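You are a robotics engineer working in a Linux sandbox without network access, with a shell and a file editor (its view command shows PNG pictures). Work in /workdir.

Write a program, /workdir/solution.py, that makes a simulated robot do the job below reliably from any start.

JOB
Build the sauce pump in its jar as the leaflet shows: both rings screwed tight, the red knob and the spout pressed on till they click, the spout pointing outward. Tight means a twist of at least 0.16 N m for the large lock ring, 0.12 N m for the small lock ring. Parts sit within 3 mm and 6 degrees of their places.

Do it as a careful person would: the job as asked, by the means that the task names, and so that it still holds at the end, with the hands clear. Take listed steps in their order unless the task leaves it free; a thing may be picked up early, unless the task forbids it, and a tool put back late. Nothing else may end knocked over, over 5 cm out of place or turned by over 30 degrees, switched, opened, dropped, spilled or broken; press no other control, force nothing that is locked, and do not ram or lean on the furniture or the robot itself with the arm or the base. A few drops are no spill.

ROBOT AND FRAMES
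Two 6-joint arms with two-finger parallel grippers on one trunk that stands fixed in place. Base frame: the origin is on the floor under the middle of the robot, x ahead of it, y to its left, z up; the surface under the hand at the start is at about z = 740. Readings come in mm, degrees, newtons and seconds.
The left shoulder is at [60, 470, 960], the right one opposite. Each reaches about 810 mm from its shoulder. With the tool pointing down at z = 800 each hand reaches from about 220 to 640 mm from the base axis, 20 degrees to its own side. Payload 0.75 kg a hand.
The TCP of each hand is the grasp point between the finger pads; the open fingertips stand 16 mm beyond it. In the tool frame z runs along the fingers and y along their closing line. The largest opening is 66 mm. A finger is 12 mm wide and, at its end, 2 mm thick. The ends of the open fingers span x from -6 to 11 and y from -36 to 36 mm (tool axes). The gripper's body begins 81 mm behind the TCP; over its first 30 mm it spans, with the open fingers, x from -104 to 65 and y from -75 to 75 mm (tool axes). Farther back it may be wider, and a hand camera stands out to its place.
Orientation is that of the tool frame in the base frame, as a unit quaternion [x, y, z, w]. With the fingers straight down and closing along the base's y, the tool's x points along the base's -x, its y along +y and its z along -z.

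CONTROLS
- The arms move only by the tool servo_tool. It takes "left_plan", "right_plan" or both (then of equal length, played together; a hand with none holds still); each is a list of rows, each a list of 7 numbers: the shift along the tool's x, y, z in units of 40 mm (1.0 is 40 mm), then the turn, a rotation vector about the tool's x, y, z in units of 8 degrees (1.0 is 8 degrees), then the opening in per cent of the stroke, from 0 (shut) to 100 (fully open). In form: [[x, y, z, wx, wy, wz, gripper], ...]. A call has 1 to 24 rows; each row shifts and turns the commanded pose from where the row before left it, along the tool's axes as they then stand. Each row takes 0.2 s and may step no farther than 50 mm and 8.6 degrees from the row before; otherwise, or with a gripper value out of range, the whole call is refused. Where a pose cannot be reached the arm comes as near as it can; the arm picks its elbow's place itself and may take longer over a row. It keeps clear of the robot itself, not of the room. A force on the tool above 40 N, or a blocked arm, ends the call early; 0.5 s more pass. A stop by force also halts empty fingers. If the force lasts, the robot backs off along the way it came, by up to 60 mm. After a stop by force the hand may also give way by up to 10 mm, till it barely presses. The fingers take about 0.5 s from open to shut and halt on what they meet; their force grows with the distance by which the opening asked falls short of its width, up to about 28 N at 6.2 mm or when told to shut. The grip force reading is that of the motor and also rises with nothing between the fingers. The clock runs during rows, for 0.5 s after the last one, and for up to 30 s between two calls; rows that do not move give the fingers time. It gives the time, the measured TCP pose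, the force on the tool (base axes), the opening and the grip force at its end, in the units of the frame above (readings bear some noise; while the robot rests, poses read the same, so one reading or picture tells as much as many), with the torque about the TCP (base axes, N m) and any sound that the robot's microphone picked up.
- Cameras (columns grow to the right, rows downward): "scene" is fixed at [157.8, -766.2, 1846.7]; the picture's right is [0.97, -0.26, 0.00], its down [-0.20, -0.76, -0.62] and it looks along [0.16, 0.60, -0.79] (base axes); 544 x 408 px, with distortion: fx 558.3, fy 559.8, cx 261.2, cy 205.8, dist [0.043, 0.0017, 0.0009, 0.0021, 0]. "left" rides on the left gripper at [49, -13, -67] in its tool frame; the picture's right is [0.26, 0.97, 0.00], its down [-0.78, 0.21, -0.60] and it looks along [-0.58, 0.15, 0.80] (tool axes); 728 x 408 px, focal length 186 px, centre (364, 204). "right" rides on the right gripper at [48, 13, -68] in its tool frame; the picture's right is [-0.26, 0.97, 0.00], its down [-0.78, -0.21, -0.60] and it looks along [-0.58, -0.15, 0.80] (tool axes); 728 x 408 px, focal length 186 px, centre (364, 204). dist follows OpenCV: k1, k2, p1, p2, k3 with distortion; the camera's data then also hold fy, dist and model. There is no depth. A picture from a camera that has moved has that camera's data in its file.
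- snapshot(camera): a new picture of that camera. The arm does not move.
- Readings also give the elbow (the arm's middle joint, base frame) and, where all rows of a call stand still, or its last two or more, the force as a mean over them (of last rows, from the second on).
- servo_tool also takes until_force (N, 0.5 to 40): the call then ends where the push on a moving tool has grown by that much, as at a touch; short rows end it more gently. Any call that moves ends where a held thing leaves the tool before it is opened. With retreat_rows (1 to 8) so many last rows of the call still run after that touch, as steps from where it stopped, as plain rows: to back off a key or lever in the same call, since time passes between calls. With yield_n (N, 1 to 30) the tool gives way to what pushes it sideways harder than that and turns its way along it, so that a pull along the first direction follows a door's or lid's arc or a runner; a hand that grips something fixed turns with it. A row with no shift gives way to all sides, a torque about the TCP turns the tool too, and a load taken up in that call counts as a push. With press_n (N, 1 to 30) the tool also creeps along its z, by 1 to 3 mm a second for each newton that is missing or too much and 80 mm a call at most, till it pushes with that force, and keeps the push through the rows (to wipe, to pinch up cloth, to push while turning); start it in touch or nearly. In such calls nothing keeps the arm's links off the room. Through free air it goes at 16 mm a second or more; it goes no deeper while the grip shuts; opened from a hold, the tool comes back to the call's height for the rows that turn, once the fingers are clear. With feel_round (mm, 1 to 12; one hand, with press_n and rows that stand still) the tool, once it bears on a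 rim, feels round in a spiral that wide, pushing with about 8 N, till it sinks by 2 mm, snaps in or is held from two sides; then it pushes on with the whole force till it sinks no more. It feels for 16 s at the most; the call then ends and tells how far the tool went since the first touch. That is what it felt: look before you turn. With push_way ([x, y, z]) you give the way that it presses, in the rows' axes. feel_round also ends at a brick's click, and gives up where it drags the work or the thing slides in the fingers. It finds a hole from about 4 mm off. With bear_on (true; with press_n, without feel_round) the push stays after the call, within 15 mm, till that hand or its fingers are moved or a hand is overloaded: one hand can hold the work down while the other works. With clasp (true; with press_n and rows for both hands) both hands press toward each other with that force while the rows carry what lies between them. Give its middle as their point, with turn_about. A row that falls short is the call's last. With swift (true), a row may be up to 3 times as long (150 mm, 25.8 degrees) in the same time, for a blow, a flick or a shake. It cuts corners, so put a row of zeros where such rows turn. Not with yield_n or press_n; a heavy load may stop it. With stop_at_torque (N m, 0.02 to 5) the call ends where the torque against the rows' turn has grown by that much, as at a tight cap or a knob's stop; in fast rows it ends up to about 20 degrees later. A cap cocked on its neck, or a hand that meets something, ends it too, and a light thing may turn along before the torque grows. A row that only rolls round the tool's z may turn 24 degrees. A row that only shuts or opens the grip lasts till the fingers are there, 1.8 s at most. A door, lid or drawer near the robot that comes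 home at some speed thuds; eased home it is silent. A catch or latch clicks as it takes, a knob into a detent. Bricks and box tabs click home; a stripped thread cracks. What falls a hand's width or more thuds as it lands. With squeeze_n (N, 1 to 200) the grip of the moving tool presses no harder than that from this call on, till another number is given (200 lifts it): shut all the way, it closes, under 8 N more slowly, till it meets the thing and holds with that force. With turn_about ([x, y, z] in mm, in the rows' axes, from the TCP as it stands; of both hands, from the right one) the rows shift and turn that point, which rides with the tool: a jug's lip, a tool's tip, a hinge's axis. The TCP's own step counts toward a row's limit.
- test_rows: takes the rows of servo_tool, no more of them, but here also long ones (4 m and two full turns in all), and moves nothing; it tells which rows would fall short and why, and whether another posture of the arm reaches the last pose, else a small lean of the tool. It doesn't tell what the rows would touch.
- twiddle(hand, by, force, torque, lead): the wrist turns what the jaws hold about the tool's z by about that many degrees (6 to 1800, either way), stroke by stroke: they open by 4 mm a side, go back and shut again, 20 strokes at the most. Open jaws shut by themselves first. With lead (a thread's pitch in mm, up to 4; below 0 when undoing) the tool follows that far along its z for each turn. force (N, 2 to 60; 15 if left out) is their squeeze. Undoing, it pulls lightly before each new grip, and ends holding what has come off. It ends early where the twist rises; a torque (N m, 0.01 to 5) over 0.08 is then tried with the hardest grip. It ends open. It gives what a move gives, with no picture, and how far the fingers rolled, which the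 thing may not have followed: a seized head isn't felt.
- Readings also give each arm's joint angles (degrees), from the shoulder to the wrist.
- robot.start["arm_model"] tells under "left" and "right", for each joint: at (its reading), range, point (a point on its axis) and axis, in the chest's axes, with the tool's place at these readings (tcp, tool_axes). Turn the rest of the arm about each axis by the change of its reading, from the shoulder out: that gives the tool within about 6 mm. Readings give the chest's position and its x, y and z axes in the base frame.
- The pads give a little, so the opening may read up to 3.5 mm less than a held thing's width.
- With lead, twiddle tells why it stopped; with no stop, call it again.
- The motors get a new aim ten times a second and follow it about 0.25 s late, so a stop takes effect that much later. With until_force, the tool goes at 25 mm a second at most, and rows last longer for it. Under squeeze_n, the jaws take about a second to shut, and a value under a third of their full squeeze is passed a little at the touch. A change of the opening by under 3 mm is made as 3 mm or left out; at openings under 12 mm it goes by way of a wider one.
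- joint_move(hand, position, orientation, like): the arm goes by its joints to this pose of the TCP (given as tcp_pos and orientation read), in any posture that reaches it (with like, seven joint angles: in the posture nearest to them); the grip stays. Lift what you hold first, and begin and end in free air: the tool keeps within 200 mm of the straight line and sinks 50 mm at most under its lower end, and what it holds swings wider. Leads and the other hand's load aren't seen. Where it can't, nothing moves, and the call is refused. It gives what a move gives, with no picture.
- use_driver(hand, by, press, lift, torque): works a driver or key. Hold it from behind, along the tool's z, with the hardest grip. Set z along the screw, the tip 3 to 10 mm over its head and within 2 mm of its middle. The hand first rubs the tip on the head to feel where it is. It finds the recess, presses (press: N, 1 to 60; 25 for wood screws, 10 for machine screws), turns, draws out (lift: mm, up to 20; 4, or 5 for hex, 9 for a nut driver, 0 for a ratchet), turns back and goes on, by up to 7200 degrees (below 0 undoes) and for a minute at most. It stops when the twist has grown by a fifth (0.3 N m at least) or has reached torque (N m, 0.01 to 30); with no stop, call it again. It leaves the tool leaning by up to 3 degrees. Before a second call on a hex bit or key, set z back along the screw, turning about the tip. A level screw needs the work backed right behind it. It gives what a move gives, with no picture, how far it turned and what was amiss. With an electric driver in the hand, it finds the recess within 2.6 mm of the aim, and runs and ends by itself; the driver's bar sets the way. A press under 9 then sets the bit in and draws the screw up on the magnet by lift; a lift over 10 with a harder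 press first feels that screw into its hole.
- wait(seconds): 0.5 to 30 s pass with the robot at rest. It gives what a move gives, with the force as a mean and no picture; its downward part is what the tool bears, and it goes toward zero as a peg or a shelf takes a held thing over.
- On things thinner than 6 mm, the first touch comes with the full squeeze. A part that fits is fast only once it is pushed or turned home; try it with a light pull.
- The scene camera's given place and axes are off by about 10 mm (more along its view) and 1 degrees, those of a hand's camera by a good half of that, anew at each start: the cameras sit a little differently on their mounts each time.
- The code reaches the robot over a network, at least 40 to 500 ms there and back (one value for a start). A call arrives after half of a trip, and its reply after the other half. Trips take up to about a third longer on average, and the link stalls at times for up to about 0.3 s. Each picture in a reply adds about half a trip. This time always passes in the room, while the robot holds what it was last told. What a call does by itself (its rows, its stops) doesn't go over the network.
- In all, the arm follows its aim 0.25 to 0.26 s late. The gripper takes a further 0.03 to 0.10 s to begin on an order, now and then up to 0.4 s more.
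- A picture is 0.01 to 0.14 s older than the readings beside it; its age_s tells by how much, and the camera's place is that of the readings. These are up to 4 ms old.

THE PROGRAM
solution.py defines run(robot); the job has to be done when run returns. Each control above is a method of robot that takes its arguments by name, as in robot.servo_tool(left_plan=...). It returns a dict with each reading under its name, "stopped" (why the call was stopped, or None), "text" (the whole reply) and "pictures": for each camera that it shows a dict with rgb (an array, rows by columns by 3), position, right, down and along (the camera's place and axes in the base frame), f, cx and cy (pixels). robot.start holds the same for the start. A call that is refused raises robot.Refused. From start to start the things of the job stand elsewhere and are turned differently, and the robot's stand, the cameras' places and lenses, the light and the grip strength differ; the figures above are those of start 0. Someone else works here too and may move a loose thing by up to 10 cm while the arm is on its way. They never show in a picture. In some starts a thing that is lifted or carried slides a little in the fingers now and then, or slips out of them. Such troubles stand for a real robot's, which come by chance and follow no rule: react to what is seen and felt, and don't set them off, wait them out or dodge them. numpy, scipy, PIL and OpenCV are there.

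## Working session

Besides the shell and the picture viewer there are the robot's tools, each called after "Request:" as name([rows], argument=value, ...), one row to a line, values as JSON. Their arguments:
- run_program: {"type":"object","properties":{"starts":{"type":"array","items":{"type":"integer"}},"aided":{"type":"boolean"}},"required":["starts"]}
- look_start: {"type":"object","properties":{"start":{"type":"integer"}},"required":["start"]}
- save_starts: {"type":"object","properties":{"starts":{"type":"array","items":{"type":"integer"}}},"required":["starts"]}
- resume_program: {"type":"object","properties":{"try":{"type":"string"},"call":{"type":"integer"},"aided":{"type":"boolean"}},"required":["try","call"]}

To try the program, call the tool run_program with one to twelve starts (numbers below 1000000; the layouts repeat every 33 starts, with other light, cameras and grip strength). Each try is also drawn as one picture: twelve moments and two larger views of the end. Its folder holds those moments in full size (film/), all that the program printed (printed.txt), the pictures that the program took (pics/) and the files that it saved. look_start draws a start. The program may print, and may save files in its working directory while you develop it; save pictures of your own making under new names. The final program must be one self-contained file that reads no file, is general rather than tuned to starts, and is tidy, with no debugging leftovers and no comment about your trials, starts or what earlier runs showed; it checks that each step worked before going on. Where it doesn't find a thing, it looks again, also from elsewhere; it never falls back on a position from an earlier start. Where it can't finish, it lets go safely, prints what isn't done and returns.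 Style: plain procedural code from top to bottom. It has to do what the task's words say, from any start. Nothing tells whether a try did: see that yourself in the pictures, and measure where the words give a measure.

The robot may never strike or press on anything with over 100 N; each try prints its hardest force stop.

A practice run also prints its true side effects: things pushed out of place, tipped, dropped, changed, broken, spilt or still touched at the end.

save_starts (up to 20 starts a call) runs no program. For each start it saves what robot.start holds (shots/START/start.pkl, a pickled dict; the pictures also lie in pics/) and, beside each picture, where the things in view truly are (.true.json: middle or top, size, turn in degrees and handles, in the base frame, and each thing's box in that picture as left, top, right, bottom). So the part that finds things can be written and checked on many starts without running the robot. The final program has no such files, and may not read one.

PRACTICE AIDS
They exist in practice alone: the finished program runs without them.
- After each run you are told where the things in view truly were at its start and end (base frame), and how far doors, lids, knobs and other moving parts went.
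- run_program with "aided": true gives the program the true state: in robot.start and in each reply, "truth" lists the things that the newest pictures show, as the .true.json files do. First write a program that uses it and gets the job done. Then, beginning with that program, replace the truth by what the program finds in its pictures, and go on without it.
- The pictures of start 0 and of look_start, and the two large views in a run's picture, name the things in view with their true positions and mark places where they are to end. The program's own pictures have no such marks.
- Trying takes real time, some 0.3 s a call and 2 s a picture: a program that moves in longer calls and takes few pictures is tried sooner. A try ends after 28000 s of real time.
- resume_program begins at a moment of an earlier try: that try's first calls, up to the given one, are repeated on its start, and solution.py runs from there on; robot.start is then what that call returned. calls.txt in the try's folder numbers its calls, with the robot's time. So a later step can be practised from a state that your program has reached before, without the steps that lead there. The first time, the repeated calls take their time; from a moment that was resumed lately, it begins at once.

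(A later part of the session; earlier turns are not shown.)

Request:
run_program(starts=[102,108,109,112,113,114,115,116,118,119,121,122], aided=true)

```text
start 102: the simulator could not run this start; take another

start 108: the program ran to its end; ended at 1254 s after 675 calls; force stops 0; side effects: none; picture: runs/044_start108/film.png
truly, at the start (base frame, mm): pump jar middle [595.0, 57.0, 796.0], turned 93.0 degrees; pump body middle [617.0, 433.0, 806.0], turned -36.0 degrees; large valve ball middle [495.0, 100.0, 749.0], turned 29.0 degrees; small valve ball middle [472.0, 48.0, 747.0], turned -122.0 degrees; pump spring middle [311.0, 249.0, 762.0], turned 105.0 degrees; piston rod middle [541.0, 317.0, 798.0], turned 113.0 degrees; pump lid middle [401.0, 185.0, 751.0], turned -92.0 degrees; guide bush middle [307.0, -26.0, 751.0], turned -174.0 degrees; portion collar middle [447.0, -274.0, 745.0], turned 102.0 degrees; portion collar middle [570.0, 216.0, 745.0], turned 33.0 degrees; large lock ring middle [384.0, -100.0, 754.0], turned 25.0 degrees; small lock ring middle [380.0, 44.0, 747.0], turned 14.0 degrees; plunger knob middle [680.0, -251.0, 751.0], turned -148.0 degrees; pump spout middle [628.0, -151.0, 751.0], turned 74.0 degrees; drying block middle [555.0, -170.0, 750.0], turned -90.0 degrees
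truly, at the end (base frame, mm): pump jar middle [316.0, 24.0, 796.0], turned 93.0 degrees; pump body middle [316.0, 24.0, 822.0], turned -89.0 degrees; piston rod middle [315.0, 54.0, 896.0], turned 86.0 degrees; pump lid middle [316.0, 24.0, 857.0], turned -87.0 degrees; guide bush middle [315.0, 54.0, 892.0], turned 92.0 degrees; portion collar middle [316.0, 54.0, 920.0], turned -151.0 degrees; portion collar middle [315.0, 54.0, 909.0], turned 37.0 degrees; large lock ring middle [316.0, 54.0, 882.0], turned -29.0 degrees; small lock ring middle [317.0, -12.0, 876.0], turned 77.0 degrees; plunger knob middle [680.0, -251.0, 751.0], turned -148.0 degrees; pump spout middle [590.0, -144.0, 765.0], turned 78.0 degrees; end knob middle [390.0, 480.0, 750.0], turned 90.0 degrees; wooden grip middle [480.0, 460.0, 780.0], turned 90.0 degrees; heat guard middle [410.0, 570.0, 747.0], turned 90.0 degrees; three-armed stem middle [562.0, 560.0, 812.0], turned -90.0 degrees; drying block middle [555.0, -170.0, 750.0], turned -90.0 degrees
the small ring is not in the fingers
the right hand was stopped: stopped in row 5 (right hand): the held thing left the tool; the commanded pose is now the measured one
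the spout cannot be picked up
the spout cannot be picked up
the spout cannot be picked up
the spout cannot be picked up
the spout cannot be picked up
Stopped (too many mishaps). Not fitted: spout, knob.

start 109: the program ran to its end; ended at 1124 s after 600 calls; force stops 0; side effects: none; picture: runs/044_start109/film.png
truly, at the start (base frame, mm): pump jar middle [462.0, -30.0, 796.0], turned -81.0 degrees; pump body middle [606.0, 221.0, 806.0], turned 4.0 degrees; large valve ball middle [341.0, 37.0, 749.0], turned -103.0 degrees; small valve ball middle [474.0, -150.0, 747.0], turned 42.0 degrees; pump spring middle [541.0, 123.0, 762.0], turned -122.0 degrees; piston rod middle [525.0, 320.0, 798.0], turned 118.0 degrees; pump lid middle [428.0, 170.0, 751.0], turned 71.0 degrees; guide bush middle [608.0, -31.0, 751.0], turned 93.0 degrees; portion collar middle [438.0, -227.0, 745.0], turned 76.0 degrees; portion collar middle [302.0, 230.0, 745.0], turned -9.0 degrees; large lock ring middle [332.0, -193.0, 754.0], turned 173.0 degrees; small lock ring middle [545.0, -359.0, 747.0], turned 40.0 degrees; plunger knob middle [290.0, 69.0, 751.0], turned 176.0 degrees; pump spout middle [633.0, -244.0, 751.0], turned -96.0 degrees; drying block middle [555.0, -220.0, 750.0], turned -90.0 degrees; wooden grip middle [480.0, 410.0, 780.0], turned 90.0 degrees
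truly, at the end (base frame, mm): pump jar middle [325.0, 6.0, 796.0], turned -81.0 degrees; pump body middle [326.0, 6.0, 822.0], turned -82.0 degrees; pump lid middle [325.0, 6.0, 857.0], turned -81.0 degrees; guide bush middle [322.0, 35.0, 892.0], turned -176.0 degrees; portion collar middle [321.0, 35.0, 909.0], turned 38.0 degrees; portion collar middle [321.0, 35.0, 920.0], turned -32.0 degrees; large lock ring middle [322.0, 36.0, 882.0], turned 120.0 degrees; small lock ring middle [330.0, -29.0, 876.0], turned 93.0 degrees; plunger knob middle [322.0, 35.0, 953.0], turned 166.0 degrees; pump spout middle [334.0, -60.0, 905.0], turned -83.0 degrees; end knob middle [390.0, 430.0, 750.0], turned 90.0 degrees; wooden grip middle [480.0, 410.0, 780.0], turned 90.0 degrees; three-armed stem middle [562.0, 510.0, 812.0], turned -90.0 degrees; drying block middle [555.0, -220.0, 750.0], turned -90.0 degrees
The pump is built.

start 112: the simulator could not run this start; take another

start 113: the program ran to its end; ended at 1534 s after 734 calls; force stops 0; side effects: none; picture: runs/044_start113/film.png
truly, at the start (base frame, mm): pump jar middle [524.0, -39.0, 796.0], turned -86.0 degrees; pump body middle [551.0, 244.0, 806.0], turned -172.0 degrees; large valve ball middle [324.0, -7.0, 749.0], turned -4.0 degrees; small valve ball middle [307.0, -129.0, 747.0], turned -13.0 degrees; pump spring middle [352.0, 264.0, 762.0], turned 138.0 degrees; piston rod middle [527.0, 331.0, 798.0], turned 61.0 degrees; pump lid middle [363.0, 117.0, 751.0], turned -106.0 degrees; guide bush middle [532.0, 130.0, 751.0], turned -161.0 degrees; portion collar middle [347.0, -156.0, 745.0], turned -37.0 degrees; portion collar middle [430.0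, -137.0, 745.0], turned -41.0 degrees; large lock ring middle [440.0, -256.0, 754.0], turned -131.0 degrees; small lock ring middle [630.0, -152.0, 747.0], turned -93.0 degrees; plunger knob middle [456.0, -331.0, 751.0], turned -91.0 degrees; pump spout middle [613.0, -62.0, 751.0], turned 102.0 degrees; drying block middle [555.0, -220.0, 750.0], turned -90.0 degrees; wooden grip middle [480.0, 410.0, 780.0], turned 90.0 degrees
truly, at the end (base frame, mm): pump jar middle [317.0, 3.0, 796.0], turned -86.0 degrees; pump body middle [318.0, 4.0, 822.0], turned -86.0 degrees; pump lid middle [318.0, 4.0, 857.0], turned -86.0 degrees; guide bush middle [316.0, 34.0, 892.0], turned -127.0 degrees; portion collar middle [316.0, 34.0, 909.0], turned -19.0 degrees; portion collar middle [316.0, 34.0, 920.0], turned -14.0 degrees; large lock ring middle [316.0, 34.0, 882.0], turned -158.0 degrees; small lock ring middle [321.0, -32.0, 876.0], turned -104.0 degrees; plunger knob middle [316.0, 34.0, 953.0], turned -116.0 degrees; pump spout middle [323.0, -63.0, 905.0], turned -87.0 degrees; end knob middle [390.0, 430.0, 750.0], turned 90.0 degrees; wooden grip middle [480.0, 410.0, 780.0], turned 90.0 degrees; heat guard middle [410.0, 520.0, 747.0], turned 90.0 degrees; knurled nut middle [345.0, 650.0, 747.0], turned 90.0 degrees; three-armed stem middle [562.0, 510.0, 812.0], turned -90.0 degrees; drying block middle [555.0, -220.0, 750.0], turned -90.0 degrees
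the jar is not where it was
the first collar does not go in
The pump is built.

start 114: the simulator could not run this start; take another

start 115: the simulator could not run this start; take another

start 116: the program ran to its end; ended at 905 s after 588 calls; force stops 0; side effects: none; picture: runs/044_start116/film.png
truly, at the start (base frame, mm): pump jar middle [491.0, 133.0, 796.0], turned -152.0 degrees; pump body middle [577.0, 412.0, 806.0], turned -123.0 degrees; large valve ball middle [312.0, 53.0, 749.0], turned 59.0 degrees; small valve ball middle [454.0, -24.0, 767.0], turned -75.0 degrees; pump spring middle [552.0, 271.0, 762.0], turned 38.0 degrees; piston rod middle [488.0, 379.0, 798.0], turned 92.0 degrees; pump lid middle [297.0, 376.0, 751.0], turned -86.0 degrees; guide bush middle [260.0, 188.0, 751.0], turned 133.0 degrees; portion collar middle [399.0, -22.0, 745.0], turned 118.0 degrees; portion collar middle [296.0, -12.0, 745.0], turned -58.0 degrees; large lock ring middle [382.0, -98.0, 754.0], turned -84.0 degrees; small lock ring middle [390.0, -165.0, 747.0], turned -110.0 degrees; plunger knob middle [301.0, -206.0, 751.0], turned -173.0 degrees; pump spout middle [631.0, -214.0, 751.0], turned -136.0 degrees; drying block middle [492.0, -74.0, 750.0], turned -68.0 degrees; wooden grip middle [430.0, 510.0, 780.0], turned 90.0 degrees
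truly, at the end (base frame, mm): pump jar middle [303.0, 99.0, 796.0], turned -151.0 degrees; pump body middle [303.0, 98.0, 822.0], turned -152.0 degrees; piston rod middle [330.0, 113.0, 896.0], turned 79.0 degrees; pump lid middle [303.0, 99.0, 857.0], turned -152.0 degrees; guide bush middle [330.0, 113.0, 892.0], turned -77.0 degrees; portion collar middle [330.0, 113.0, 920.0], turned 101.0 degrees; portion collar middle [330.0, 113.0, 909.0], turned -108.0 degrees; large lock ring middle [329.0, 112.0, 882.0], turned -97.0 degrees; small lock ring middle [271.0, 82.0, 876.0], turned -121.0 degrees; plunger knob middle [330.0, 113.0, 953.0], turned 64.0 degrees; pump spout middle [243.0, 67.0, 905.0], turned -152.0 degrees; wooden grip middle [430.0, 510.0, 780.0], turned 90.0 degrees; end knob middle [340.0, 530.0, 750.0], turned 90.0 degrees; heat guard middle [360.0, 620.0, 747.0], turned 90.0 degrees; three-armed stem middle [512.0, 610.0, 812.0], turned -90.0 degrees; drip tray middle [490.0, -635.0, 750.0], turned -90.0 degrees
The pump is built.

start 118: the program ran to its end; ended at 1221 s after 702 calls; force stops 0; side effects: none; picture: runs/044_start118/film.png
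truly, at the start (base frame, mm): pump jar middle [487.0, -128.0, 796.0], turned -85.0 degrees; pump body middle [340.0, 134.0, 806.0], turned -144.0 degrees; large valve ball middle [652.0, -373.0, 749.0], turned -119.0 degrees; small valve ball middle [322.0, -140.0, 747.0], turned 180.0 degrees; pump spring middle [505.0, 189.0, 762.0], turned -172.0 degrees; piston rod middle [558.0, 133.0, 798.0], turned 52.0 degrees; pump lid middle [560.0, 49.0, 751.0], turned 180.0 degrees; guide bush middle [418.0, -1.0, 751.0], turned 60.0 degrees; portion collar middle [642.0, -47.0, 745.0], turned 140.0 degrees; portion collar middle [335.0, -51.0, 745.0], turned -36.0 degrees; large lock ring middle [356.0, -365.0, 754.0], turned -84.0 degrees; small lock ring middle [625.0, -158.0, 747.0], turned -48.0 degrees; plunger knob middle [458.0, -387.0, 751.0], turned 86.0 degrees; pump spout middle [338.0, -215.0, 751.0], turned 11.0 degrees; drying block middle [555.0, -320.0, 750.0], turned -90.0 degrees; wooden grip middle [480.0, 310.0, 780.0], turned 90.0 degrees
truly, at the end (base frame, mm): pump jar middle [318.0, 19.0, 796.0], turned -83.0 degrees; pump body middle [318.0, 19.0, 822.0], turned -85.0 degrees; piston rod middle [316.0, 49.0, 896.0], turned 27.0 degrees; pump lid middle [318.0, 19.0, 857.0], turned -84.0 degrees; guide bush middle [316.0, 49.0, 892.0], turned -63.0 degrees; portion collar middle [316.0, 49.0, 920.0], turned -157.0 degrees; portion collar middle [316.0, 49.0, 909.0], turned -117.0 degrees; large lock ring middle [316.0, 49.0, 882.0], turned -120.0 degrees; plunger knob middle [316.0, 49.0, 953.0], turned 76.0 degrees; pump spout middle [323.0, -48.0, 905.0], turned -86.0 degrees; knurled nut middle [345.0, 550.0, 747.0], turned 90.0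 degrees; wooden grip middle [480.0, 310.0, 780.0], turned 90.0 degrees; drying block middle [555.0, -320.0, 750.0], turned -90.0 degrees; rosette board middle [500.0, 620.0, 754.0], turned -90.0 degrees
the first collar does not go in
The pump is built.

start 119: the program did not end by itself; ended at 66 s after 48 calls; force stops 0; side effects: none; picture: runs/044_start119/film.png
truly, at the start (base frame, mm): pump jar middle [535.0, 16.0, 796.0], turned 170.0 degrees; pump body middle [586.0, 215.0, 806.0], turned -108.0 degrees; large valve ball middle [629.0, -215.0, 749.0], turned 142.0 degrees; small valve ball middle [362.0, -179.0, 747.0], turned 36.0 degrees; pump spring middle [465.0, 120.0, 762.0], turned 10.0 degrees; piston rod middle [479.0, 168.0, 798.0], turned 97.0 degrees; pump lid middle [367.0, 260.0, 751.0], turned 93.0 degrees; guide bush middle [281.0, 74.0, 751.0], turned -82.0 degrees; portion collar middle [357.0, -124.0, 745.0], turned -162.0 degrees; portion collar middle [401.0, 104.0, 745.0], turned 43.0 degrees; large lock ring middle [636.0, -107.0, 754.0], turned 140.0 degrees; small lock ring middle [483.0, -287.0, 747.0], turned -158.0 degrees; plunger knob middle [384.0, -249.0, 751.0], turned 151.0 degrees; pump spout middle [329.0, -34.0, 751.0], turned 93.0 degrees; drying block middle [555.0, -220.0, 750.0], turned -90.0 degrees; wooden grip middle [480.0, 410.0, 780.0], turned 90.0 degrees
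truly, at the end (base frame, mm): pump jar middle [535.0, 16.0, 796.0], turned 170.0 degrees; pump body middle [586.0, 215.0, 806.0], turned -108.0 degrees; large valve ball middle [629.0, -215.0, 749.0], turned 142.0 degrees; small valve ball middle [362.0, -179.0, 747.0], turned 36.0 degrees; pump spring middle [465.0, 120.0, 762.0], turned 10.0 degrees; piston rod middle [479.0, 168.0, 798.0], turned 97.0 degrees; pump lid middle [367.0, 260.0, 751.0], turned 93.0 degrees; guide bush middle [281.0, 74.0, 751.0], turned -82.0 degrees; portion collar middle [357.0, -124.0, 745.0], turned -162.0 degrees; portion collar middle [401.0, 104.0, 745.0], turned 43.0 degrees; large lock ring middle [636.0, -107.0, 754.0], turned 140.0 degrees; small lock ring middle [483.0, -287.0, 747.0], turned -158.0 degrees; plunger knob middle [384.0, -249.0, 751.0], turned 151.0 degrees; pump spout middle [329.0, -34.0, 751.0], turned 93.0 degrees; wooden grip middle [480.0, 410.0, 780.0], turned 90.0 degrees; end knob middle [390.0, 430.0, 750.0], turned 90.0 degrees

start 121: the simulator could not run this start; take another

start 122: the simulator could not run this start; take another
```

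```bash
cd /workdir; ls runs | tail -20; wc -l src/*.py; free -m
```

```text
042_start117
042_start120
043_start105
043_start107
043_start110
043_start111
043_start117
043_start120
044_start102
044_start108
044_start109
044_start112
044_start113
044_start114
044_start115
044_start116
044_start118
044_start119
044_start121
044_start122
   174 src/a_kin.py
   105 src/a_shapes.py
   162 src/b_cam.py
    79 src/c_calib.py
   199 src/d_move.py
   234 src/e_plan.py
   265 src/f_find.py
   270 src/g_hand.py
   118 src/h_jar.py
   500 src/i_build.py
  2106 total
               total        used        free      shared  buff/cache   available
Mem:            3984         346        3203          13         673        3638
Swap:              0           0           0
```

```bash
cd /workdir; cat src/a_kin.py src/a_shapes.py src/b_cam.py src/c_calib.py
```

```text
"""Builds the sauce pump in its jar, step by step as the leaflet shows.

Lengths are in mm. A pose is a 4 x 4 matrix in the base frame. "True" poses are
the readings corrected by the joint offsets that the hand cameras reveal.
"""
from contextlib import suppress
from functools import cache
from itertools import islice

import cv2
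import numpy as np
from scipy import ndimage
from scipy.spatial import ConvexHull, cKDTree
from scipy.spatial.transform import Rotation

HANDS = ("left", "right")
UPPER_ARM, ELBOW_OFFSET, FOREARM, HAND = np.hypot(300, 60), np.arctan2(60, 300), 300.0, 200.0
JOINT_LOW = np.radians([-170, -100, 6, -170, 6, -170])
JOINT_HIGH = np.radians([170, 68, 172, 170, 123, 170])
STROKE = 66.0
# The robot keeps each of these points of its hand and wrist ahead of or above an edge of its own stand, given as x and z.
HAND_HULL = np.array([[x, side * y, z] for side in (1, -1) for xs, y, z in (
    ((-5, 10), 36, 16), ((-15, 15), 57, -25), ((-15, 15), 57, -52), ((-15, 15), 57, -80), ((49,), 30, -64),
    ((-85, -50, -15, 45), 39, -81), ((-85, 45), 39, -115), ((-85, 45), 39, -150)) for x in xs] + [[0, 0, -HAND]] * 2)
STAND_EDGES = np.array([[179, 825]] * (len(HAND_HULL) - 2) + [[145, 985], [215, 850]])
WEIGHTS = {"body": 0.44, "large ring": 0.22, "lid": 0.17}
UP = np.array([0.0, 0.0, 1.0])

state = {"table": 740.0, "mat tone": np.float32([4.85, 0.2, 0.2]), "fallen": set(), "lost": {}, "clicked": set(), "leeway": 0}
arms = {hand: {} for hand in HANDS}
places = {}
built = []


# ---------------------------------------------------------------- geometry

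def turn(axis, angle):
    i, j = [(1, 2), (2, 0), (0, 1)][axis]
    matrix = np.eye(3)
    matrix[i, i] = matrix[j, j] = np.cos(angle)
    matrix[j, i] = np.sin(angle)
    matrix[i, j] = -matrix[j, i]
    return matrix


def make_pose(position, rotation=np.eye(3)):
    pose = np.eye(4)
    pose[:3, :3], pose[:3, 3] = rotation, position
    return pose


def upright(x, y, z, yaw=0.0):
    return make_pose([x, y, z], turn(2, yaw))


def inverse(pose):
    return np.linalg.inv(pose)


def shifted(pose, shift):
    return make_pose(pose[:3, 3] + shift, pose[:3, :3])


def small_pose(values):
    return make_pose(values[:3], cv2.Rodrigues(np.array(values[3:6], float))[0])


def nudge(frame, values):
    return frame @ small_pose(values) @ inverse(frame)


def apply(pose, points):
    return np.asarray(points) @ pose[:3, :3].T + pose[:3, 3]


def unit(vectors):
    return vectors / np.maximum(np.linalg.norm(vectors, axis=-1, keepdims=True), 1e-9)


def wrap(angle):
    return (angle + np.pi) % (2 * np.pi) - np.pi


def yaw_of(pose):
    return np.arctan2(pose[1, 0], pose[0, 0])


def tilt_of(pose):
    return np.degrees(np.arccos(np.clip(pose[2, 2], -1, 1)))


def pointing(heading, lean=0.0, roll=0.0):
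    """Tool axes: fingers down, leaning toward heading (degrees), the camera behind them."""
    return turn(2, np.radians(heading)) @ turn(1, np.radians(180 - lean)) @ turn(2, np.radians(roll))


def robust_fit(residuals, values, spread, scales, prior=None):
    """Gauss-Newton with Cauchy weights of the given scales and a Gaussian prior."""
    values, spread = np.array(values, float), np.asarray(spread, float)
    prior = values.copy() if prior is None else prior
    for scale in scales:
        miss = residuals(values)
        slopes = np.array([(residuals(values + step) - miss) / 1e-4 for step in np.diag(spread * 1e-4)]).T
        weights = 1 / (scale ** 2 + miss ** 2)
        normal = slopes.T @ (slopes * weights[:, None]) + np.eye(len(values))
        values -= spread * np.linalg.solve(normal, slopes.T @ (miss * weights) + (values - prior) / spread)
    return values, spread * np.sqrt(np.diag(np.linalg.inv(normal)))


# ---------------------------------------------------------------- the arms

def forward(hand, joints):
    forearm = turn(2, joints[0]) @ turn(1, joints[1] + joints[2])
    rotation = forearm @ turn(2, joints[3]) @ turn(1, joints[4]) @ turn(2, joints[5])
    return make_pose(elbow_of(hand, joints) + FOREARM * forearm[:, 2] + HAND * rotation[:, 2], rotation)


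def elbow_of(hand, joints):
    slope = joints[1] + ELBOW_OFFSET
    way = [np.sin(slope) * np.cos(joints[0]), np.sin(slope) * np.sin(joints[0]), np.cos(slope)]
    return arms[hand]["shoulder"] + UPPER_ARM * np.array(way)


def joints_for(hand, pose):
    wrist = pose[:3, 3] - HAND * pose[:3, 2] - arms[hand]["shoulder"]
    span = min(np.linalg.norm(wrist), UPPER_ARM + FOREARM)
    waist = np.arctan2(wrist[1], wrist[0])
    rise = np.arccos(np.clip((UPPER_ARM ** 2 + span ** 2 - FOREARM ** 2) / (2 * UPPER_ARM * span), -1, 1))
    bend = np.arccos(np.clip((span ** 2 - UPPER_ARM ** 2 - FOREARM ** 2) / (2 * UPPER_ARM * FOREARM), -1, 1))
    shoulder = np.arctan2(np.hypot(*wrist[:2]), wrist[2]) - rise - ELBOW_OFFSET
    elbow = bend + ELBOW_OFFSET
    rest = (turn(2, waist) @ turn(1, shoulder + elbow)).T @ pose[:3, :3]
    return np.array([waist, shoulder, elbow, np.arctan2(rest[1, 2], rest[0, 2]),
                     np.arccos(np.clip(rest[2, 2], -1, 1)), np.arctan2(rest[2, 1], -rest[2, 0])])


def readings_for(hand, pose):
    """The joint readings at which the hand truly has this pose."""
    return joints_for(hand, shifted(pose, -arms[hand]["base"])) - arms[hand]["offsets"]


def shoulder_load(hand, pose, name):
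    """What the arm and a part weigh on the shoulder, in kg mm; it can lift about 1050."""
    points = np.array([elbow_of(hand, joints_for(hand, pose)), pose[:3, 3] - HAND * pose[:3, 2], pose[:3, 3]])
    return np.linalg.norm((points - arms[hand]["shoulder"])[:, :2], axis=1) @ [0.77, 0.7, 0.28 + WEIGHTS.get(name, 0.05)]


def reach_margin(hand, pose):
    """Degrees to the nearest limit: of a joint, the stretched elbow, the shoulder's strength or the robot's stand."""
    joints = readings_for(hand, pose)
    stretch = joints[2] + min(arms[hand]["offsets"][2], 0) - ELBOW_OFFSET - np.radians(11)
    margin = np.degrees(min(stretch, (joints - JOINT_LOW).min(), (JOINT_HIGH - joints).min()))
    if arms[hand]["load"] in WEIGHTS:
        margin = min(margin, (1035 - shoulder_load(hand, pose, arms[hand]["load"])) / 10)
    if pose[0, 3] < 450:
        beyond = apply(forward(hand, joints), HAND_HULL)[:, [0, 2]] - STAND_EDGES
        margin = min(margin, (np.linalg.norm(beyond.clip(0), axis=1).min() - 4) / 3)
    return margin


def read_pose(reply, hand):
    return make_pose(reply[hand + "_tcp_pos"], Rotation.from_quat(reply[hand + "_orientation"]).as_matrix())


def true_pose(hand, joints=None):
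    joints = arms[hand]["joints"] if joints is None else joints
    return shifted(forward(hand, joints + arms[hand]["offsets"]), arms[hand]["base"])


def camera_pose(picture):
    axes = np.column_stack([picture["right"], picture["down"], picture["along"]])
    return make_pose(picture["position"], Rotation.from_matrix(axes).as_matrix())


# ---------------------------------------------------------------- shapes

def outline(half_x, half_y, corner, z, x=0.0):
    """A closed rectangle with round corners, lying level."""
    angles = (np.arange(33) + 0.5) * np.pi / 16
    way = np.column_stack([np.cos(angles), np.sin(angles)])
    flat = np.sign(way) * [half_x - corner, half_y - corner] + corner * 1.003 * way + [x, 0]
    return np.column_stack([flat, np.full(33, float(z))])


def circle(radius, z, x=0.0):
    return outline(radius, radius, radius, z, x)


def solid(low, high):
    """The convex body between two rings of corners, with its planes: the sides first, then both ends."""
    if np.allclose(low[0], low[-1]):
        low, high = low[:-1], high[:-1]
    normals = np.cross(np.roll(low, -1, 0) - low + np.roll(high, -1, 0) - high, high - low)
    ends = [np.cross(ring[len(ring) // 4] - ring[0], ring[len(ring) // 2] - ring[0]) for ring in (low, high)]
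    normals, through = unit(np.vstack([normals, *ends])), np.vstack([low, low[0], high[0]])
    normals *= np.sign(((through - (low + high).mean(0) / 2) * normals).sum(1))[:, None]
    return {"rings": (low, high), "planes": np.column_stack([normals, -(normals * through).sum(1)])}


def slab(half_x, half_y, corner, low, high, x=0.0):
    return solid(outline(half_x, half_y, corner, low, x), outline(half_x, half_y, corner, high, x))


def post(radius, low, high, x=0.0):
    return slab(radius, radius, radius, low, high, x)


def pipe(radius, start, end):
    axes = Rotation.align_vectors(np.subtract(end, start), UP)[0].as_matrix()
    return solid(*(circle(radius, 0) @ axes.T + point for point in (start, end)))


def block(x, y, z):
    return solid(*(np.array([[x[i], y[j], height] for i, j in ((0, 0), (1, 0), (1, 1), (0, 1))], float) for height in z))


def rims(*solids):
    return [np.vstack([ring, ring[:1]]) for piece in solids for ring in piece["rings"]]


def make_shape(solids, lines=(), sides=None, clear=(), **more):
    """solids hide what is behind them, clear ones only stand in the way; lines and sides show as edges."""
    bulk = [*solids, *clear]
    corners = np.vstack([ring for piece in bulk for ring in piece["rings"]])
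    return {"solids": solids, "lines": list(lines), "sides": solids if sides is None else sides, "bulk": bulk,
            "corners": corners, "middle": (corners.min(0) + corners.max(0)) / 2, "channels": np.float32([1, 1, 0.6]), **more}


def turned_shape(steps, hole=None, **more):
    """A round part from its steps, each (radius, low, high), and the hole in its top."""
    solids = [post(*step) for step in steps]
    return make_shape(solids, rims(*solids) + ([circle(hole, steps[-1][2])] if hole else []), **more)


def ball_shape(radius):
    return make_shape([post(0.85 * radius, 0, 2 * radius)], sides=[], mirror=radius, channels=np.float32([0, 2, 1]))


LARGE_TUBE, SMALL_TUBE, TUBE_TOP = -30.0, 36.3, 132.0
SPOUT_BEND = [(0, 0, 32), (0, 0, 46.4), (1.6, 0, 52.2), (5.8, 0, 56.4), (11.6, 0, 58), (50.4, 0, 58), (57, 0, 56), (60, 0, 51),
              (65.7, 0, 36)]
SPOUT_PIPES = [pipe(6, *ends) for ends in zip(SPOUT_BEND, SPOUT_BEND[1:])]

SHAPES = {
    "jar": make_shape([slab(80, 55, 19, 0, 10.2)], rims(slab(80, 55, 19, 0, 10.2)) + [outline(69.4, 44.4, 12, 112)],
                      clear=[slab(70, 45, 12, 0, 112)]),
    "body": make_shape([slab(52, 21, 11, 0, 14), post(18, 14, TUBE_TOP, LARGE_TUBE), post(11.5, 14, TUBE_TOP, SMALL_TUBE)],
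                       [outline(52, 21, 11, 14), circle(18, TUBE_TOP, LARGE_TUBE), circle(14.8, TUBE_TOP, LARGE_TUBE),
                        circle(11.5, TUBE_TOP, SMALL_TUBE), circle(8.9, TUBE_TOP, SMALL_TUBE)], []),
    "large ball": ball_shape(9.5),
    "small ball": ball_shape(7),
    "spring": turned_shape([(13.7, 0, 45)]),
    "rod": make_shape([post(14.7, 0, 10), post(5, 10, 113.5)], rims(post(14.7, 0, 10)) + [circle(3.7, 115)]),
    "lid": make_shape([slab(72, 47, 13.5, 5, 9), slab(57, 25, 12, 9, 22, -1)],
                      rims(slab(72, 47, 13.5, 5, 9)) + [outline(57, 25, 12, 22, -1), circle(18.8, 22, LARGE_TUBE),
                                                        circle(12.2, 22, SMALL_TUBE)], [], clear=[slab(66, 41, 10, 0, 5)]),
    "bush": turned_shape([(14, 0, 7.3), (17.5, 7.3, 10.7), (8.6, 10.7, 22.7)], 5.5),
    "large ring": turned_shape([(23.5, 0, 28)], 10.1),
    "small ring": turned_shape([(16.7, 0, 15)], 12.2),
    "first collar": turned_shape([(12, 0, 10.3)], 5.3),
    "second collar": turned_shape([(12, 0, 10.3)], 5.3),
    "spout": make_shape([post(7.8, 0, 16), post(11, 16, 29), solid(circle(11, 29), circle(7.5, 31.8)), *SPOUT_PIPES],
                        rims(post(11, 16, 29)) + [circle(7.4, 0), circle(6, 31.8), rims(SPOUT_PIPES[-1])[1]]),
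    "knob": make_shape([post(19.8, 0, 16.5), solid(circle(19.8, 16.5), circle(9, 21.5))], rims(post(19.8, 0, 16.5)),
                       [post(19.8, 0, 16.5)]),
    "drying block": make_shape([slab(80, 25, 6, 0, 20)], rims(slab(80, 25, 6, 0, 20)), []),
}
ROUND = [name for name in SHAPES if name not in ("jar", "body", "lid", "spout", "drying block")]
ENCLOSED = ("large ball", "small ball", "spring")

# Sections of a finger from its tip back: z, then x from back to front, then y from the inner face out.
FINGER = [(15, -1.2, 8.1, 0, 1.5), (-25, -15.6, 16.4, 3.9, 19.3), (-42, -22, 21, 5.6, 29), (-60, -28, 21, 7.3, 29),
          (-81, -28, 20, 7.3, 29)]
FINGER_EDGES = [(-24.44, 6.37, -50), (-1.13, 0, 14.71), (8.05, 0.17, 15.13), (8.05, 1.38, 15.13), (16.26, 19.19, -25)]
PAD = np.array([2.0, 0, 11])
# The bulky parts of a hand: its camera, its body and its wrist.
PALM = [block((28, 66), (-34, 34), (-81, -56)), block((-104, 65), (-75, 75), (-150, -81)), block((-45, 45), (-45, 45), (-240, -150))]


# ---------------------------------------------------------------- pictures

def place_view(view):
    view["tool"] = true_pose(view["hand"], view["joints"])
    view["pose"] = view["tool"] @ arms[view["hand"]]["mount"]
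    return view


def pixel_rays(view, pixels):
    flat = (np.asarray(pixels, float) - view["centre"]) / view["f"]
    return unit(np.concatenate([flat, np.ones_like(flat[..., :1])], -1))


def project(view, points):
    local = (points - view["pose"][:3, 3]) @ view["pose"][:3, :3]
    return local[..., :2] / np.maximum(local[..., 2:], 1e-3) * view["f"] + view["centre"]


def sample(image, pixels):
    pixels = pixels.astype(np.float32)
    return cv2.remap(image, pixels[..., 0], pixels[..., 1], cv2.INTER_LINEAR, borderMode=cv2.BORDER_REPLICATE)


def tones(view):
    """The picture as log brightness, green over red and green over blue."""
    if "tones" not in view:
        red, green, blue = np.log(cv2.GaussianBlur(view["rgb"].astype(np.float32), (0, 0), 0.6) + 25).transpose(2, 0, 1)
        view["tones"] = np.dstack([0.3 * red + 0.5 * green + 0.2 * blue, green - red, green - blue])
    return view["tones"]


@cache
def finger_solids(width):
    solids = []
    for side in (1, -1):
        rings = [np.array([[x, side * (width / 2 + y), z] for x, y in
                           ((back, inner), (front, inner), (front, outer), (back, outer))])
                 for z, back, front, inner, outer in FINGER]
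        solids += [solid(low, high) for low, high in zip(rings[1:], rings)]
    return solids


def mask_of(view, things):
    """1 where the picture shows something else than the things, each given as (pose, solids)."""
    mask = np.ones(view["rgb"].shape[:2], np.uint8)
    for pose, solids in things:
        for piece in solids:
            corners = apply(pose, np.vstack(piece["rings"]))
            corners = project(view, corners[(corners - view["pose"][:3, 3]) @ view["pose"][:3, 2] > 1])
            if len(corners):
                cv2.fillConvexPoly(mask, cv2.convexHull(np.clip(corners, -9000, 9000).round().astype(np.int32)), 0)
    return cv2.erode(mask, np.ones((7, 7)))


def finger_mask(view):
    if "clear" not in view:
        view["clear"] = mask_of(view, [(view["tool"], finger_solids(view["width"]))])
    return view["clear"]


# ---------------------------------------------------------------- fitting shapes to edges

def hidden(points, eye, solids, margin):
    """Which points have one of the convex solids, grown by the margin, between them and the eye."""
    result = np.zeros(len(points), bool)
    for piece in solids:
        normals, offsets = piece["planes"][:, :3], piece["planes"][:, 3] - margin
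        here, there = points @ normals.T + offsets, normals @ eye + offsets
        share = here / np.where(here == there, 1e-9, here - there)
        result |= np.where(here > there, share, 0).max(1).clip(0) < np.where(here <= there, share, 1).min(1).clip(None, 1)
    return result


def along(line, spacing):
    """Evenly spaced points of a polyline, with its direction at each."""
    lengths = np.r_[0, np.cumsum(np.linalg.norm(np.diff(line, axis=0), axis=1))]
    count = int(np.clip(lengths[-1] / spacing, 2, 70))
    places = (np.arange(count) + 0.5) / count * lengths[-1]
    before, after = (np.array([np.interp(places + step, lengths, axis) for axis in line.T]).T for step in (-0.5, 0.5))
    return np.hstack([(before + after) / 2, unit(after - before)])


def visible_edges(shape, pose, view, names):
    """Points and directions of the shape's edges that the view can show, in the shape's frame."""
    eye = apply(inverse(pose), view["pose"][:3, 3])
    spacing = max(1.5, 3 * np.linalg.norm(eye - shape["middle"]) / view["f"])
    lines = list(shape["lines"])
    for piece in shape["sides"]:
        low, high = piece["rings"]
        facing = piece["planes"][:-2] @ np.r_[eye, 1] > 0
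        lines += [np.array([low[k], high[k]]) for k in np.flatnonzero(facing != np.roll(facing, 1))]
    if "mirror" in shape:
        axis = unit(unit(eye - shape["middle"]) + pose[2, :3])
        lines.append(shape["middle"] + shape["mirror"] * (0.6 * axis + Rotation.align_vectors(axis, UP)[0].apply(circle(0.8, 0))))
    edges = np.vstack([along(line, spacing) for line in lines])
    if "mirror" not in shape:
        edges = edges[~hidden(edges[:, :3], eye, shape["solids"], -0.25)]
    for name, (place, solids) in {"fingers": (view["tool"], finger_solids(view["width"])), **view["things"]}.items():
        if name not in names:
            local = inverse(place)
            edges = edges[~hidden(apply(local @ pose, edges[:, :3]), apply(local, view["pose"][:3, 3]), solids, 0.7)]
    pixels = project(view, apply(pose, edges[:, :3]))
    return edges[((pixels > 3) & (pixels < np.array(view["rgb"].shape[1::-1]) - 4)).all(1)]


def edge_profiles(shape, pose, view, names, reach, frame):
    """For each edge point: how its picture moves with the pose, and the contrast across the edge."""
    edges = visible_edges(shape, pose, view, names)
    points = edges[:, :3]
    pixels = project(view, apply(pose, points))
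    way = unit(project(view, apply(pose, points + 0.1 * edges[:, 3:])) - pixels)
    across = way[:, ::-1] * [1, -1]
    slopes = [((project(view, apply(pose @ nudge(frame, step), points)) - pixels) * across).sum(1) / 1e-4
              for step in np.eye(6) * 1e-4]
    steps = np.arange(-2 * reach - 1, 2 * reach + 2) / 2
    if len(points) == 0:
        return np.zeros((0, 6)), np.zeros((0, len(steps) - 2))
    places = pixels[:, None] + across[:, None] * steps[:, None]
    values = sum(sample(tones(view), places + shift * way[:, None]) for shift in (-1, 0, 1)) / 3
    return np.array(slopes).T, np.linalg.norm((values[:, 2:] - values[:, :-2]) * shape["channels"], axis=2)


def fit_edges(shape, poses, views, spread, names, search, frame=None):
    """Moves the shape of the named things, posed for each view, onto the edges in the pictures.

    spread is how far it may be off, along and about the axes of the frame, or else of the room.
    Returns the correction, the share of edge points that were found, and their number.
    """
    frame = make_pose(0 * UP, poses[0][:3, :3].T) if frame is None else frame
    spread, moved = np.asarray(spread, float) + 1e-6, np.zeros(6)
    random = np.random.default_rng(0)
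    for stage, reach in enumerate((search, 5, 4) if search else (5, 4)):
        found = [edge_profiles(shape, pose @ nudge(frame, moved), view, names, reach, frame)
                 for pose, view in zip(poses, views)]
        slopes, contrast = np.vstack([f[0] for f in found]) * spread, np.vstack([f[1] for f in found])
        if len(slopes) < 8:
            return np.eye(4), 0.0, 0
        strength = contrast ** 2 / (contrast ** 2 + 0.07 ** 2)
        rows, offsets, guess = np.arange(len(slopes)), np.arange(-2 * reach, 2 * reach + 1) / 2, np.zeros(6)
        if search and stage == 0:
            some = rows[:: 1 + len(rows) // 400]
            crowd = np.zeros((1, 6))
            for width, blur in ((1, reach / 4), (0.4, reach / 6), (0.15, reach / 12), (0.05, 1)):
                smooth = ndimage.gaussian_filter1d(strength, blur) - ndimage.gaussian_filter1d(strength, 4 * blur + 4)
                smooth[:, [0, -1]] = 0
                crowd = np.vstack([crowd, np.resize(crowd, (900, 6)) + width * random.normal(size=(900, 6))])
                columns = np.clip(2 * (crowd @ slopes[some].T + reach) + 0.5, 0, 4 * reach).astype(int)
                crowd = crowd[np.argsort(0.002 * (crowd ** 2).sum(1) - smooth[some, columns].mean(1))[:20]]
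            guess = crowd[0]
        for scale in (1.5, 1.0, 0.7, 0.7):
            weighted = np.sqrt(contrast) * np.exp(-0.5 * ((offsets - (slopes @ guess)[:, None]) / (1.5 * scale)) ** 2)
            weighted[:, 1:-1] *= (contrast[:, 1:-1] >= contrast[:, 2:]) & (contrast[:, 1:-1] > contrast[:, :-2])
            best = weighted[:, 1:-1].argmax(1) + 1
            before, peak, after = (contrast[rows, best + k] for k in (-1, 0, 1))
            target = offsets[best] + np.clip(0.25 * (after - before) / np.maximum(2 * peak - before - after, 1e-6), -0.3, 0.3)
            support = strength[rows, best] / (1 + ((target - slopes @ guess) / scale) ** 2) ** 2
            weights = support * 0.5
            guess = np.linalg.solve(slopes.T @ (slopes * weights[:, None]) + np.eye(6), slopes.T @ (weights * target) - moved / spread)
        moved += guess * spread
    return nudge(frame, moved), support.mean(), len(support)


# ---------------------------------------------------------------- calibration

def find_mount(hand, views):
    """Finds where the camera sits on the hand from the outline of the fingers."""
    line = np.array(FINGER_EDGES) + [0, views[0]["width"] / 2, 0]
    lines = [piece * [1, side, 1] for side in (1, -1) for piece in (line[:2], line[1:3], line[3:])]
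    shape = {**make_shape(finger_solids(views[0]["width"]), lines, []), "solids": []}
    tries = [(start, *fit_edges(shape, [view["tool"] @ start for view in views], views, [4, 4, 4] + [0.007] * 3, ["fingers"], 40))
             for start in map(make_pose, [np.zeros(3), *(6 * np.eye(3)), *(-6 * np.eye(3))])]
    start, correction, share, _ = max(tries, key=lambda found: found[2])
    arms[hand]["mount"] = inverse(start @ correction) @ arms[hand]["mount"]
    return share


def find_features(view, pitch):
    """SIFT features of the picture as a camera would see it that looks ahead and down by the pitch."""
    size, focal = 900, 290.0
    axes = (turn(1, np.radians(90 + pitch)) @ turn(2, -np.pi / 2)).T @ view["pose"][:3, :3]
    flat = (np.dstack(np.meshgrid(np.arange(size), np.arange(size))) - size / 2) / focal
    rays = np.dstack([flat, np.ones((size, size))]) @ axes
    pixels = (rays[..., :2] / np.maximum(rays[..., 2:], 1e-3) * view["f"] + view["centre"]).astype(np.float32)
    grey = cv2.remap(cv2.cvtColor(view["rgb"], cv2.COLOR_RGB2GRAY), pixels, None, cv2.INTER_CUBIC)
    mask = cv2.erode(cv2.remap(finger_mask(view), pixels, None, cv2.INTER_NEAREST), np.ones((11, 11)))
    sift = cv2.SIFT_create(900, contrastThreshold=0.025)
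    points = {point.pt: cv2.KeyPoint(*point.pt, point.size, 0, point.response, point.octave) for point in sift.detect(grey, mask)}
    points, words = sift.compute(grey, [point for point in points.values() if point.size > 2.2])
    if words is None:
        return np.zeros((0, 3)), np.zeros((0, 128), np.float32)
    flat = (np.array([point.pt for point in points]) - 0.25 - size / 2) / focal
    return unit(np.column_stack([flat, np.ones(len(flat))]) @ axes), np.sqrt(words / words.sum(1, keepdims=True).clip(1))


def plane_miss(first, second, baseline):
    """How far two rays are from meeting, as an angle."""
    across_first, across_second = np.cross(baseline, first), np.cross(baseline, second)
    size = np.sqrt((across_first ** 2).sum(-1) + (across_second ** 2).sum(-1))
    return (across_first * second).sum(-1) / np.maximum(size, 1e-9)


def match_features(views, features):
    pairs = []
    for i in range(len(views)):
        for j in range(i):
            (rays_i, words_i), (rays_j, words_j) = features[i], features[j]
            pose_i, pose_j = views[i]["pose"], views[j]["pose"]
            if min(len(rays_i), len(rays_j)) < 10 or not 30 < np.linalg.norm(pose_i[:3, 3] - pose_j[:3, 3]) < 450:
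                continue
            likeness = words_i @ words_j.T
            rows, best = np.arange(len(rays_i)), likeness.argmax(1)
            top, mutual = likeness[rows, best], likeness.argmax(0)[best] == rows
            likeness[rows, best] = 0
            miss = plane_miss(rays_i @ pose_i[:3, :3].T, rays_j[best] @ pose_j[:3, :3].T, pose_j[:3, 3] - pose_i[:3, 3])
            good = np.flatnonzero(mutual & (1 - top < 0.5 * (1 - likeness.max(1))) & (top > 0.92) & (abs(miss) < 0.2))
            pairs += [(i, j, *rays_i[k], *rays_j[best[k]]) for k in good[:: 1 + len(good) // 80]]
    return np.array(pairs).reshape(-1, 8)


def calibrate(views):
    """Finds the joint offsets with which the rays of matched features meet; returns how many do."""
    for hand in HANDS:
        find_mount(hand, [place_view(view) for view in views if view["hand"] == hand][:6])
    mounts = [arms[hand]["mount"] for hand in HANDS]
    pairs = np.vstack([match_features(views, [find_features(place_view(view), pitch) for view in views]) for pitch in (30, 90)])
    first, second = pairs[:, 0].astype(int), pairs[:, 1].astype(int)

    def misses(values):
        for hand, mount, own in zip(HANDS, mounts, values.reshape(2, -1)):
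            arms[hand].update(offsets=own[:6], mount=mount @ small_pose(own[6:12]), base=own[12:])
        poses = np.array([place_view(view)["pose"] for view in views])
        return plane_miss(np.einsum("nij,nj->ni", poses[first, :3, :3], pairs[:, 2:5]),
                          np.einsum("nij,nj->ni", poses[second, :3, :3], pairs[:, 5:8]),
                          poses[second, :3, 3] - poses[first, :3, 3])

    spread = np.tile(np.r_[np.radians([1, 0.2, 0.2, 2.5, 2.5, 2.5]), [0.3] * 3, np.radians([0.15] * 3), [1.5] * 3], 2)
    values, _ = robust_fit(misses, np.zeros(30), spread / 8, np.r_[np.geomspace(0.06, 0.002, 14), [0.002] * 4])
    state["calibration"] = values, misses(values)
    return (abs(misses(values)) < 0.003).sum()
```

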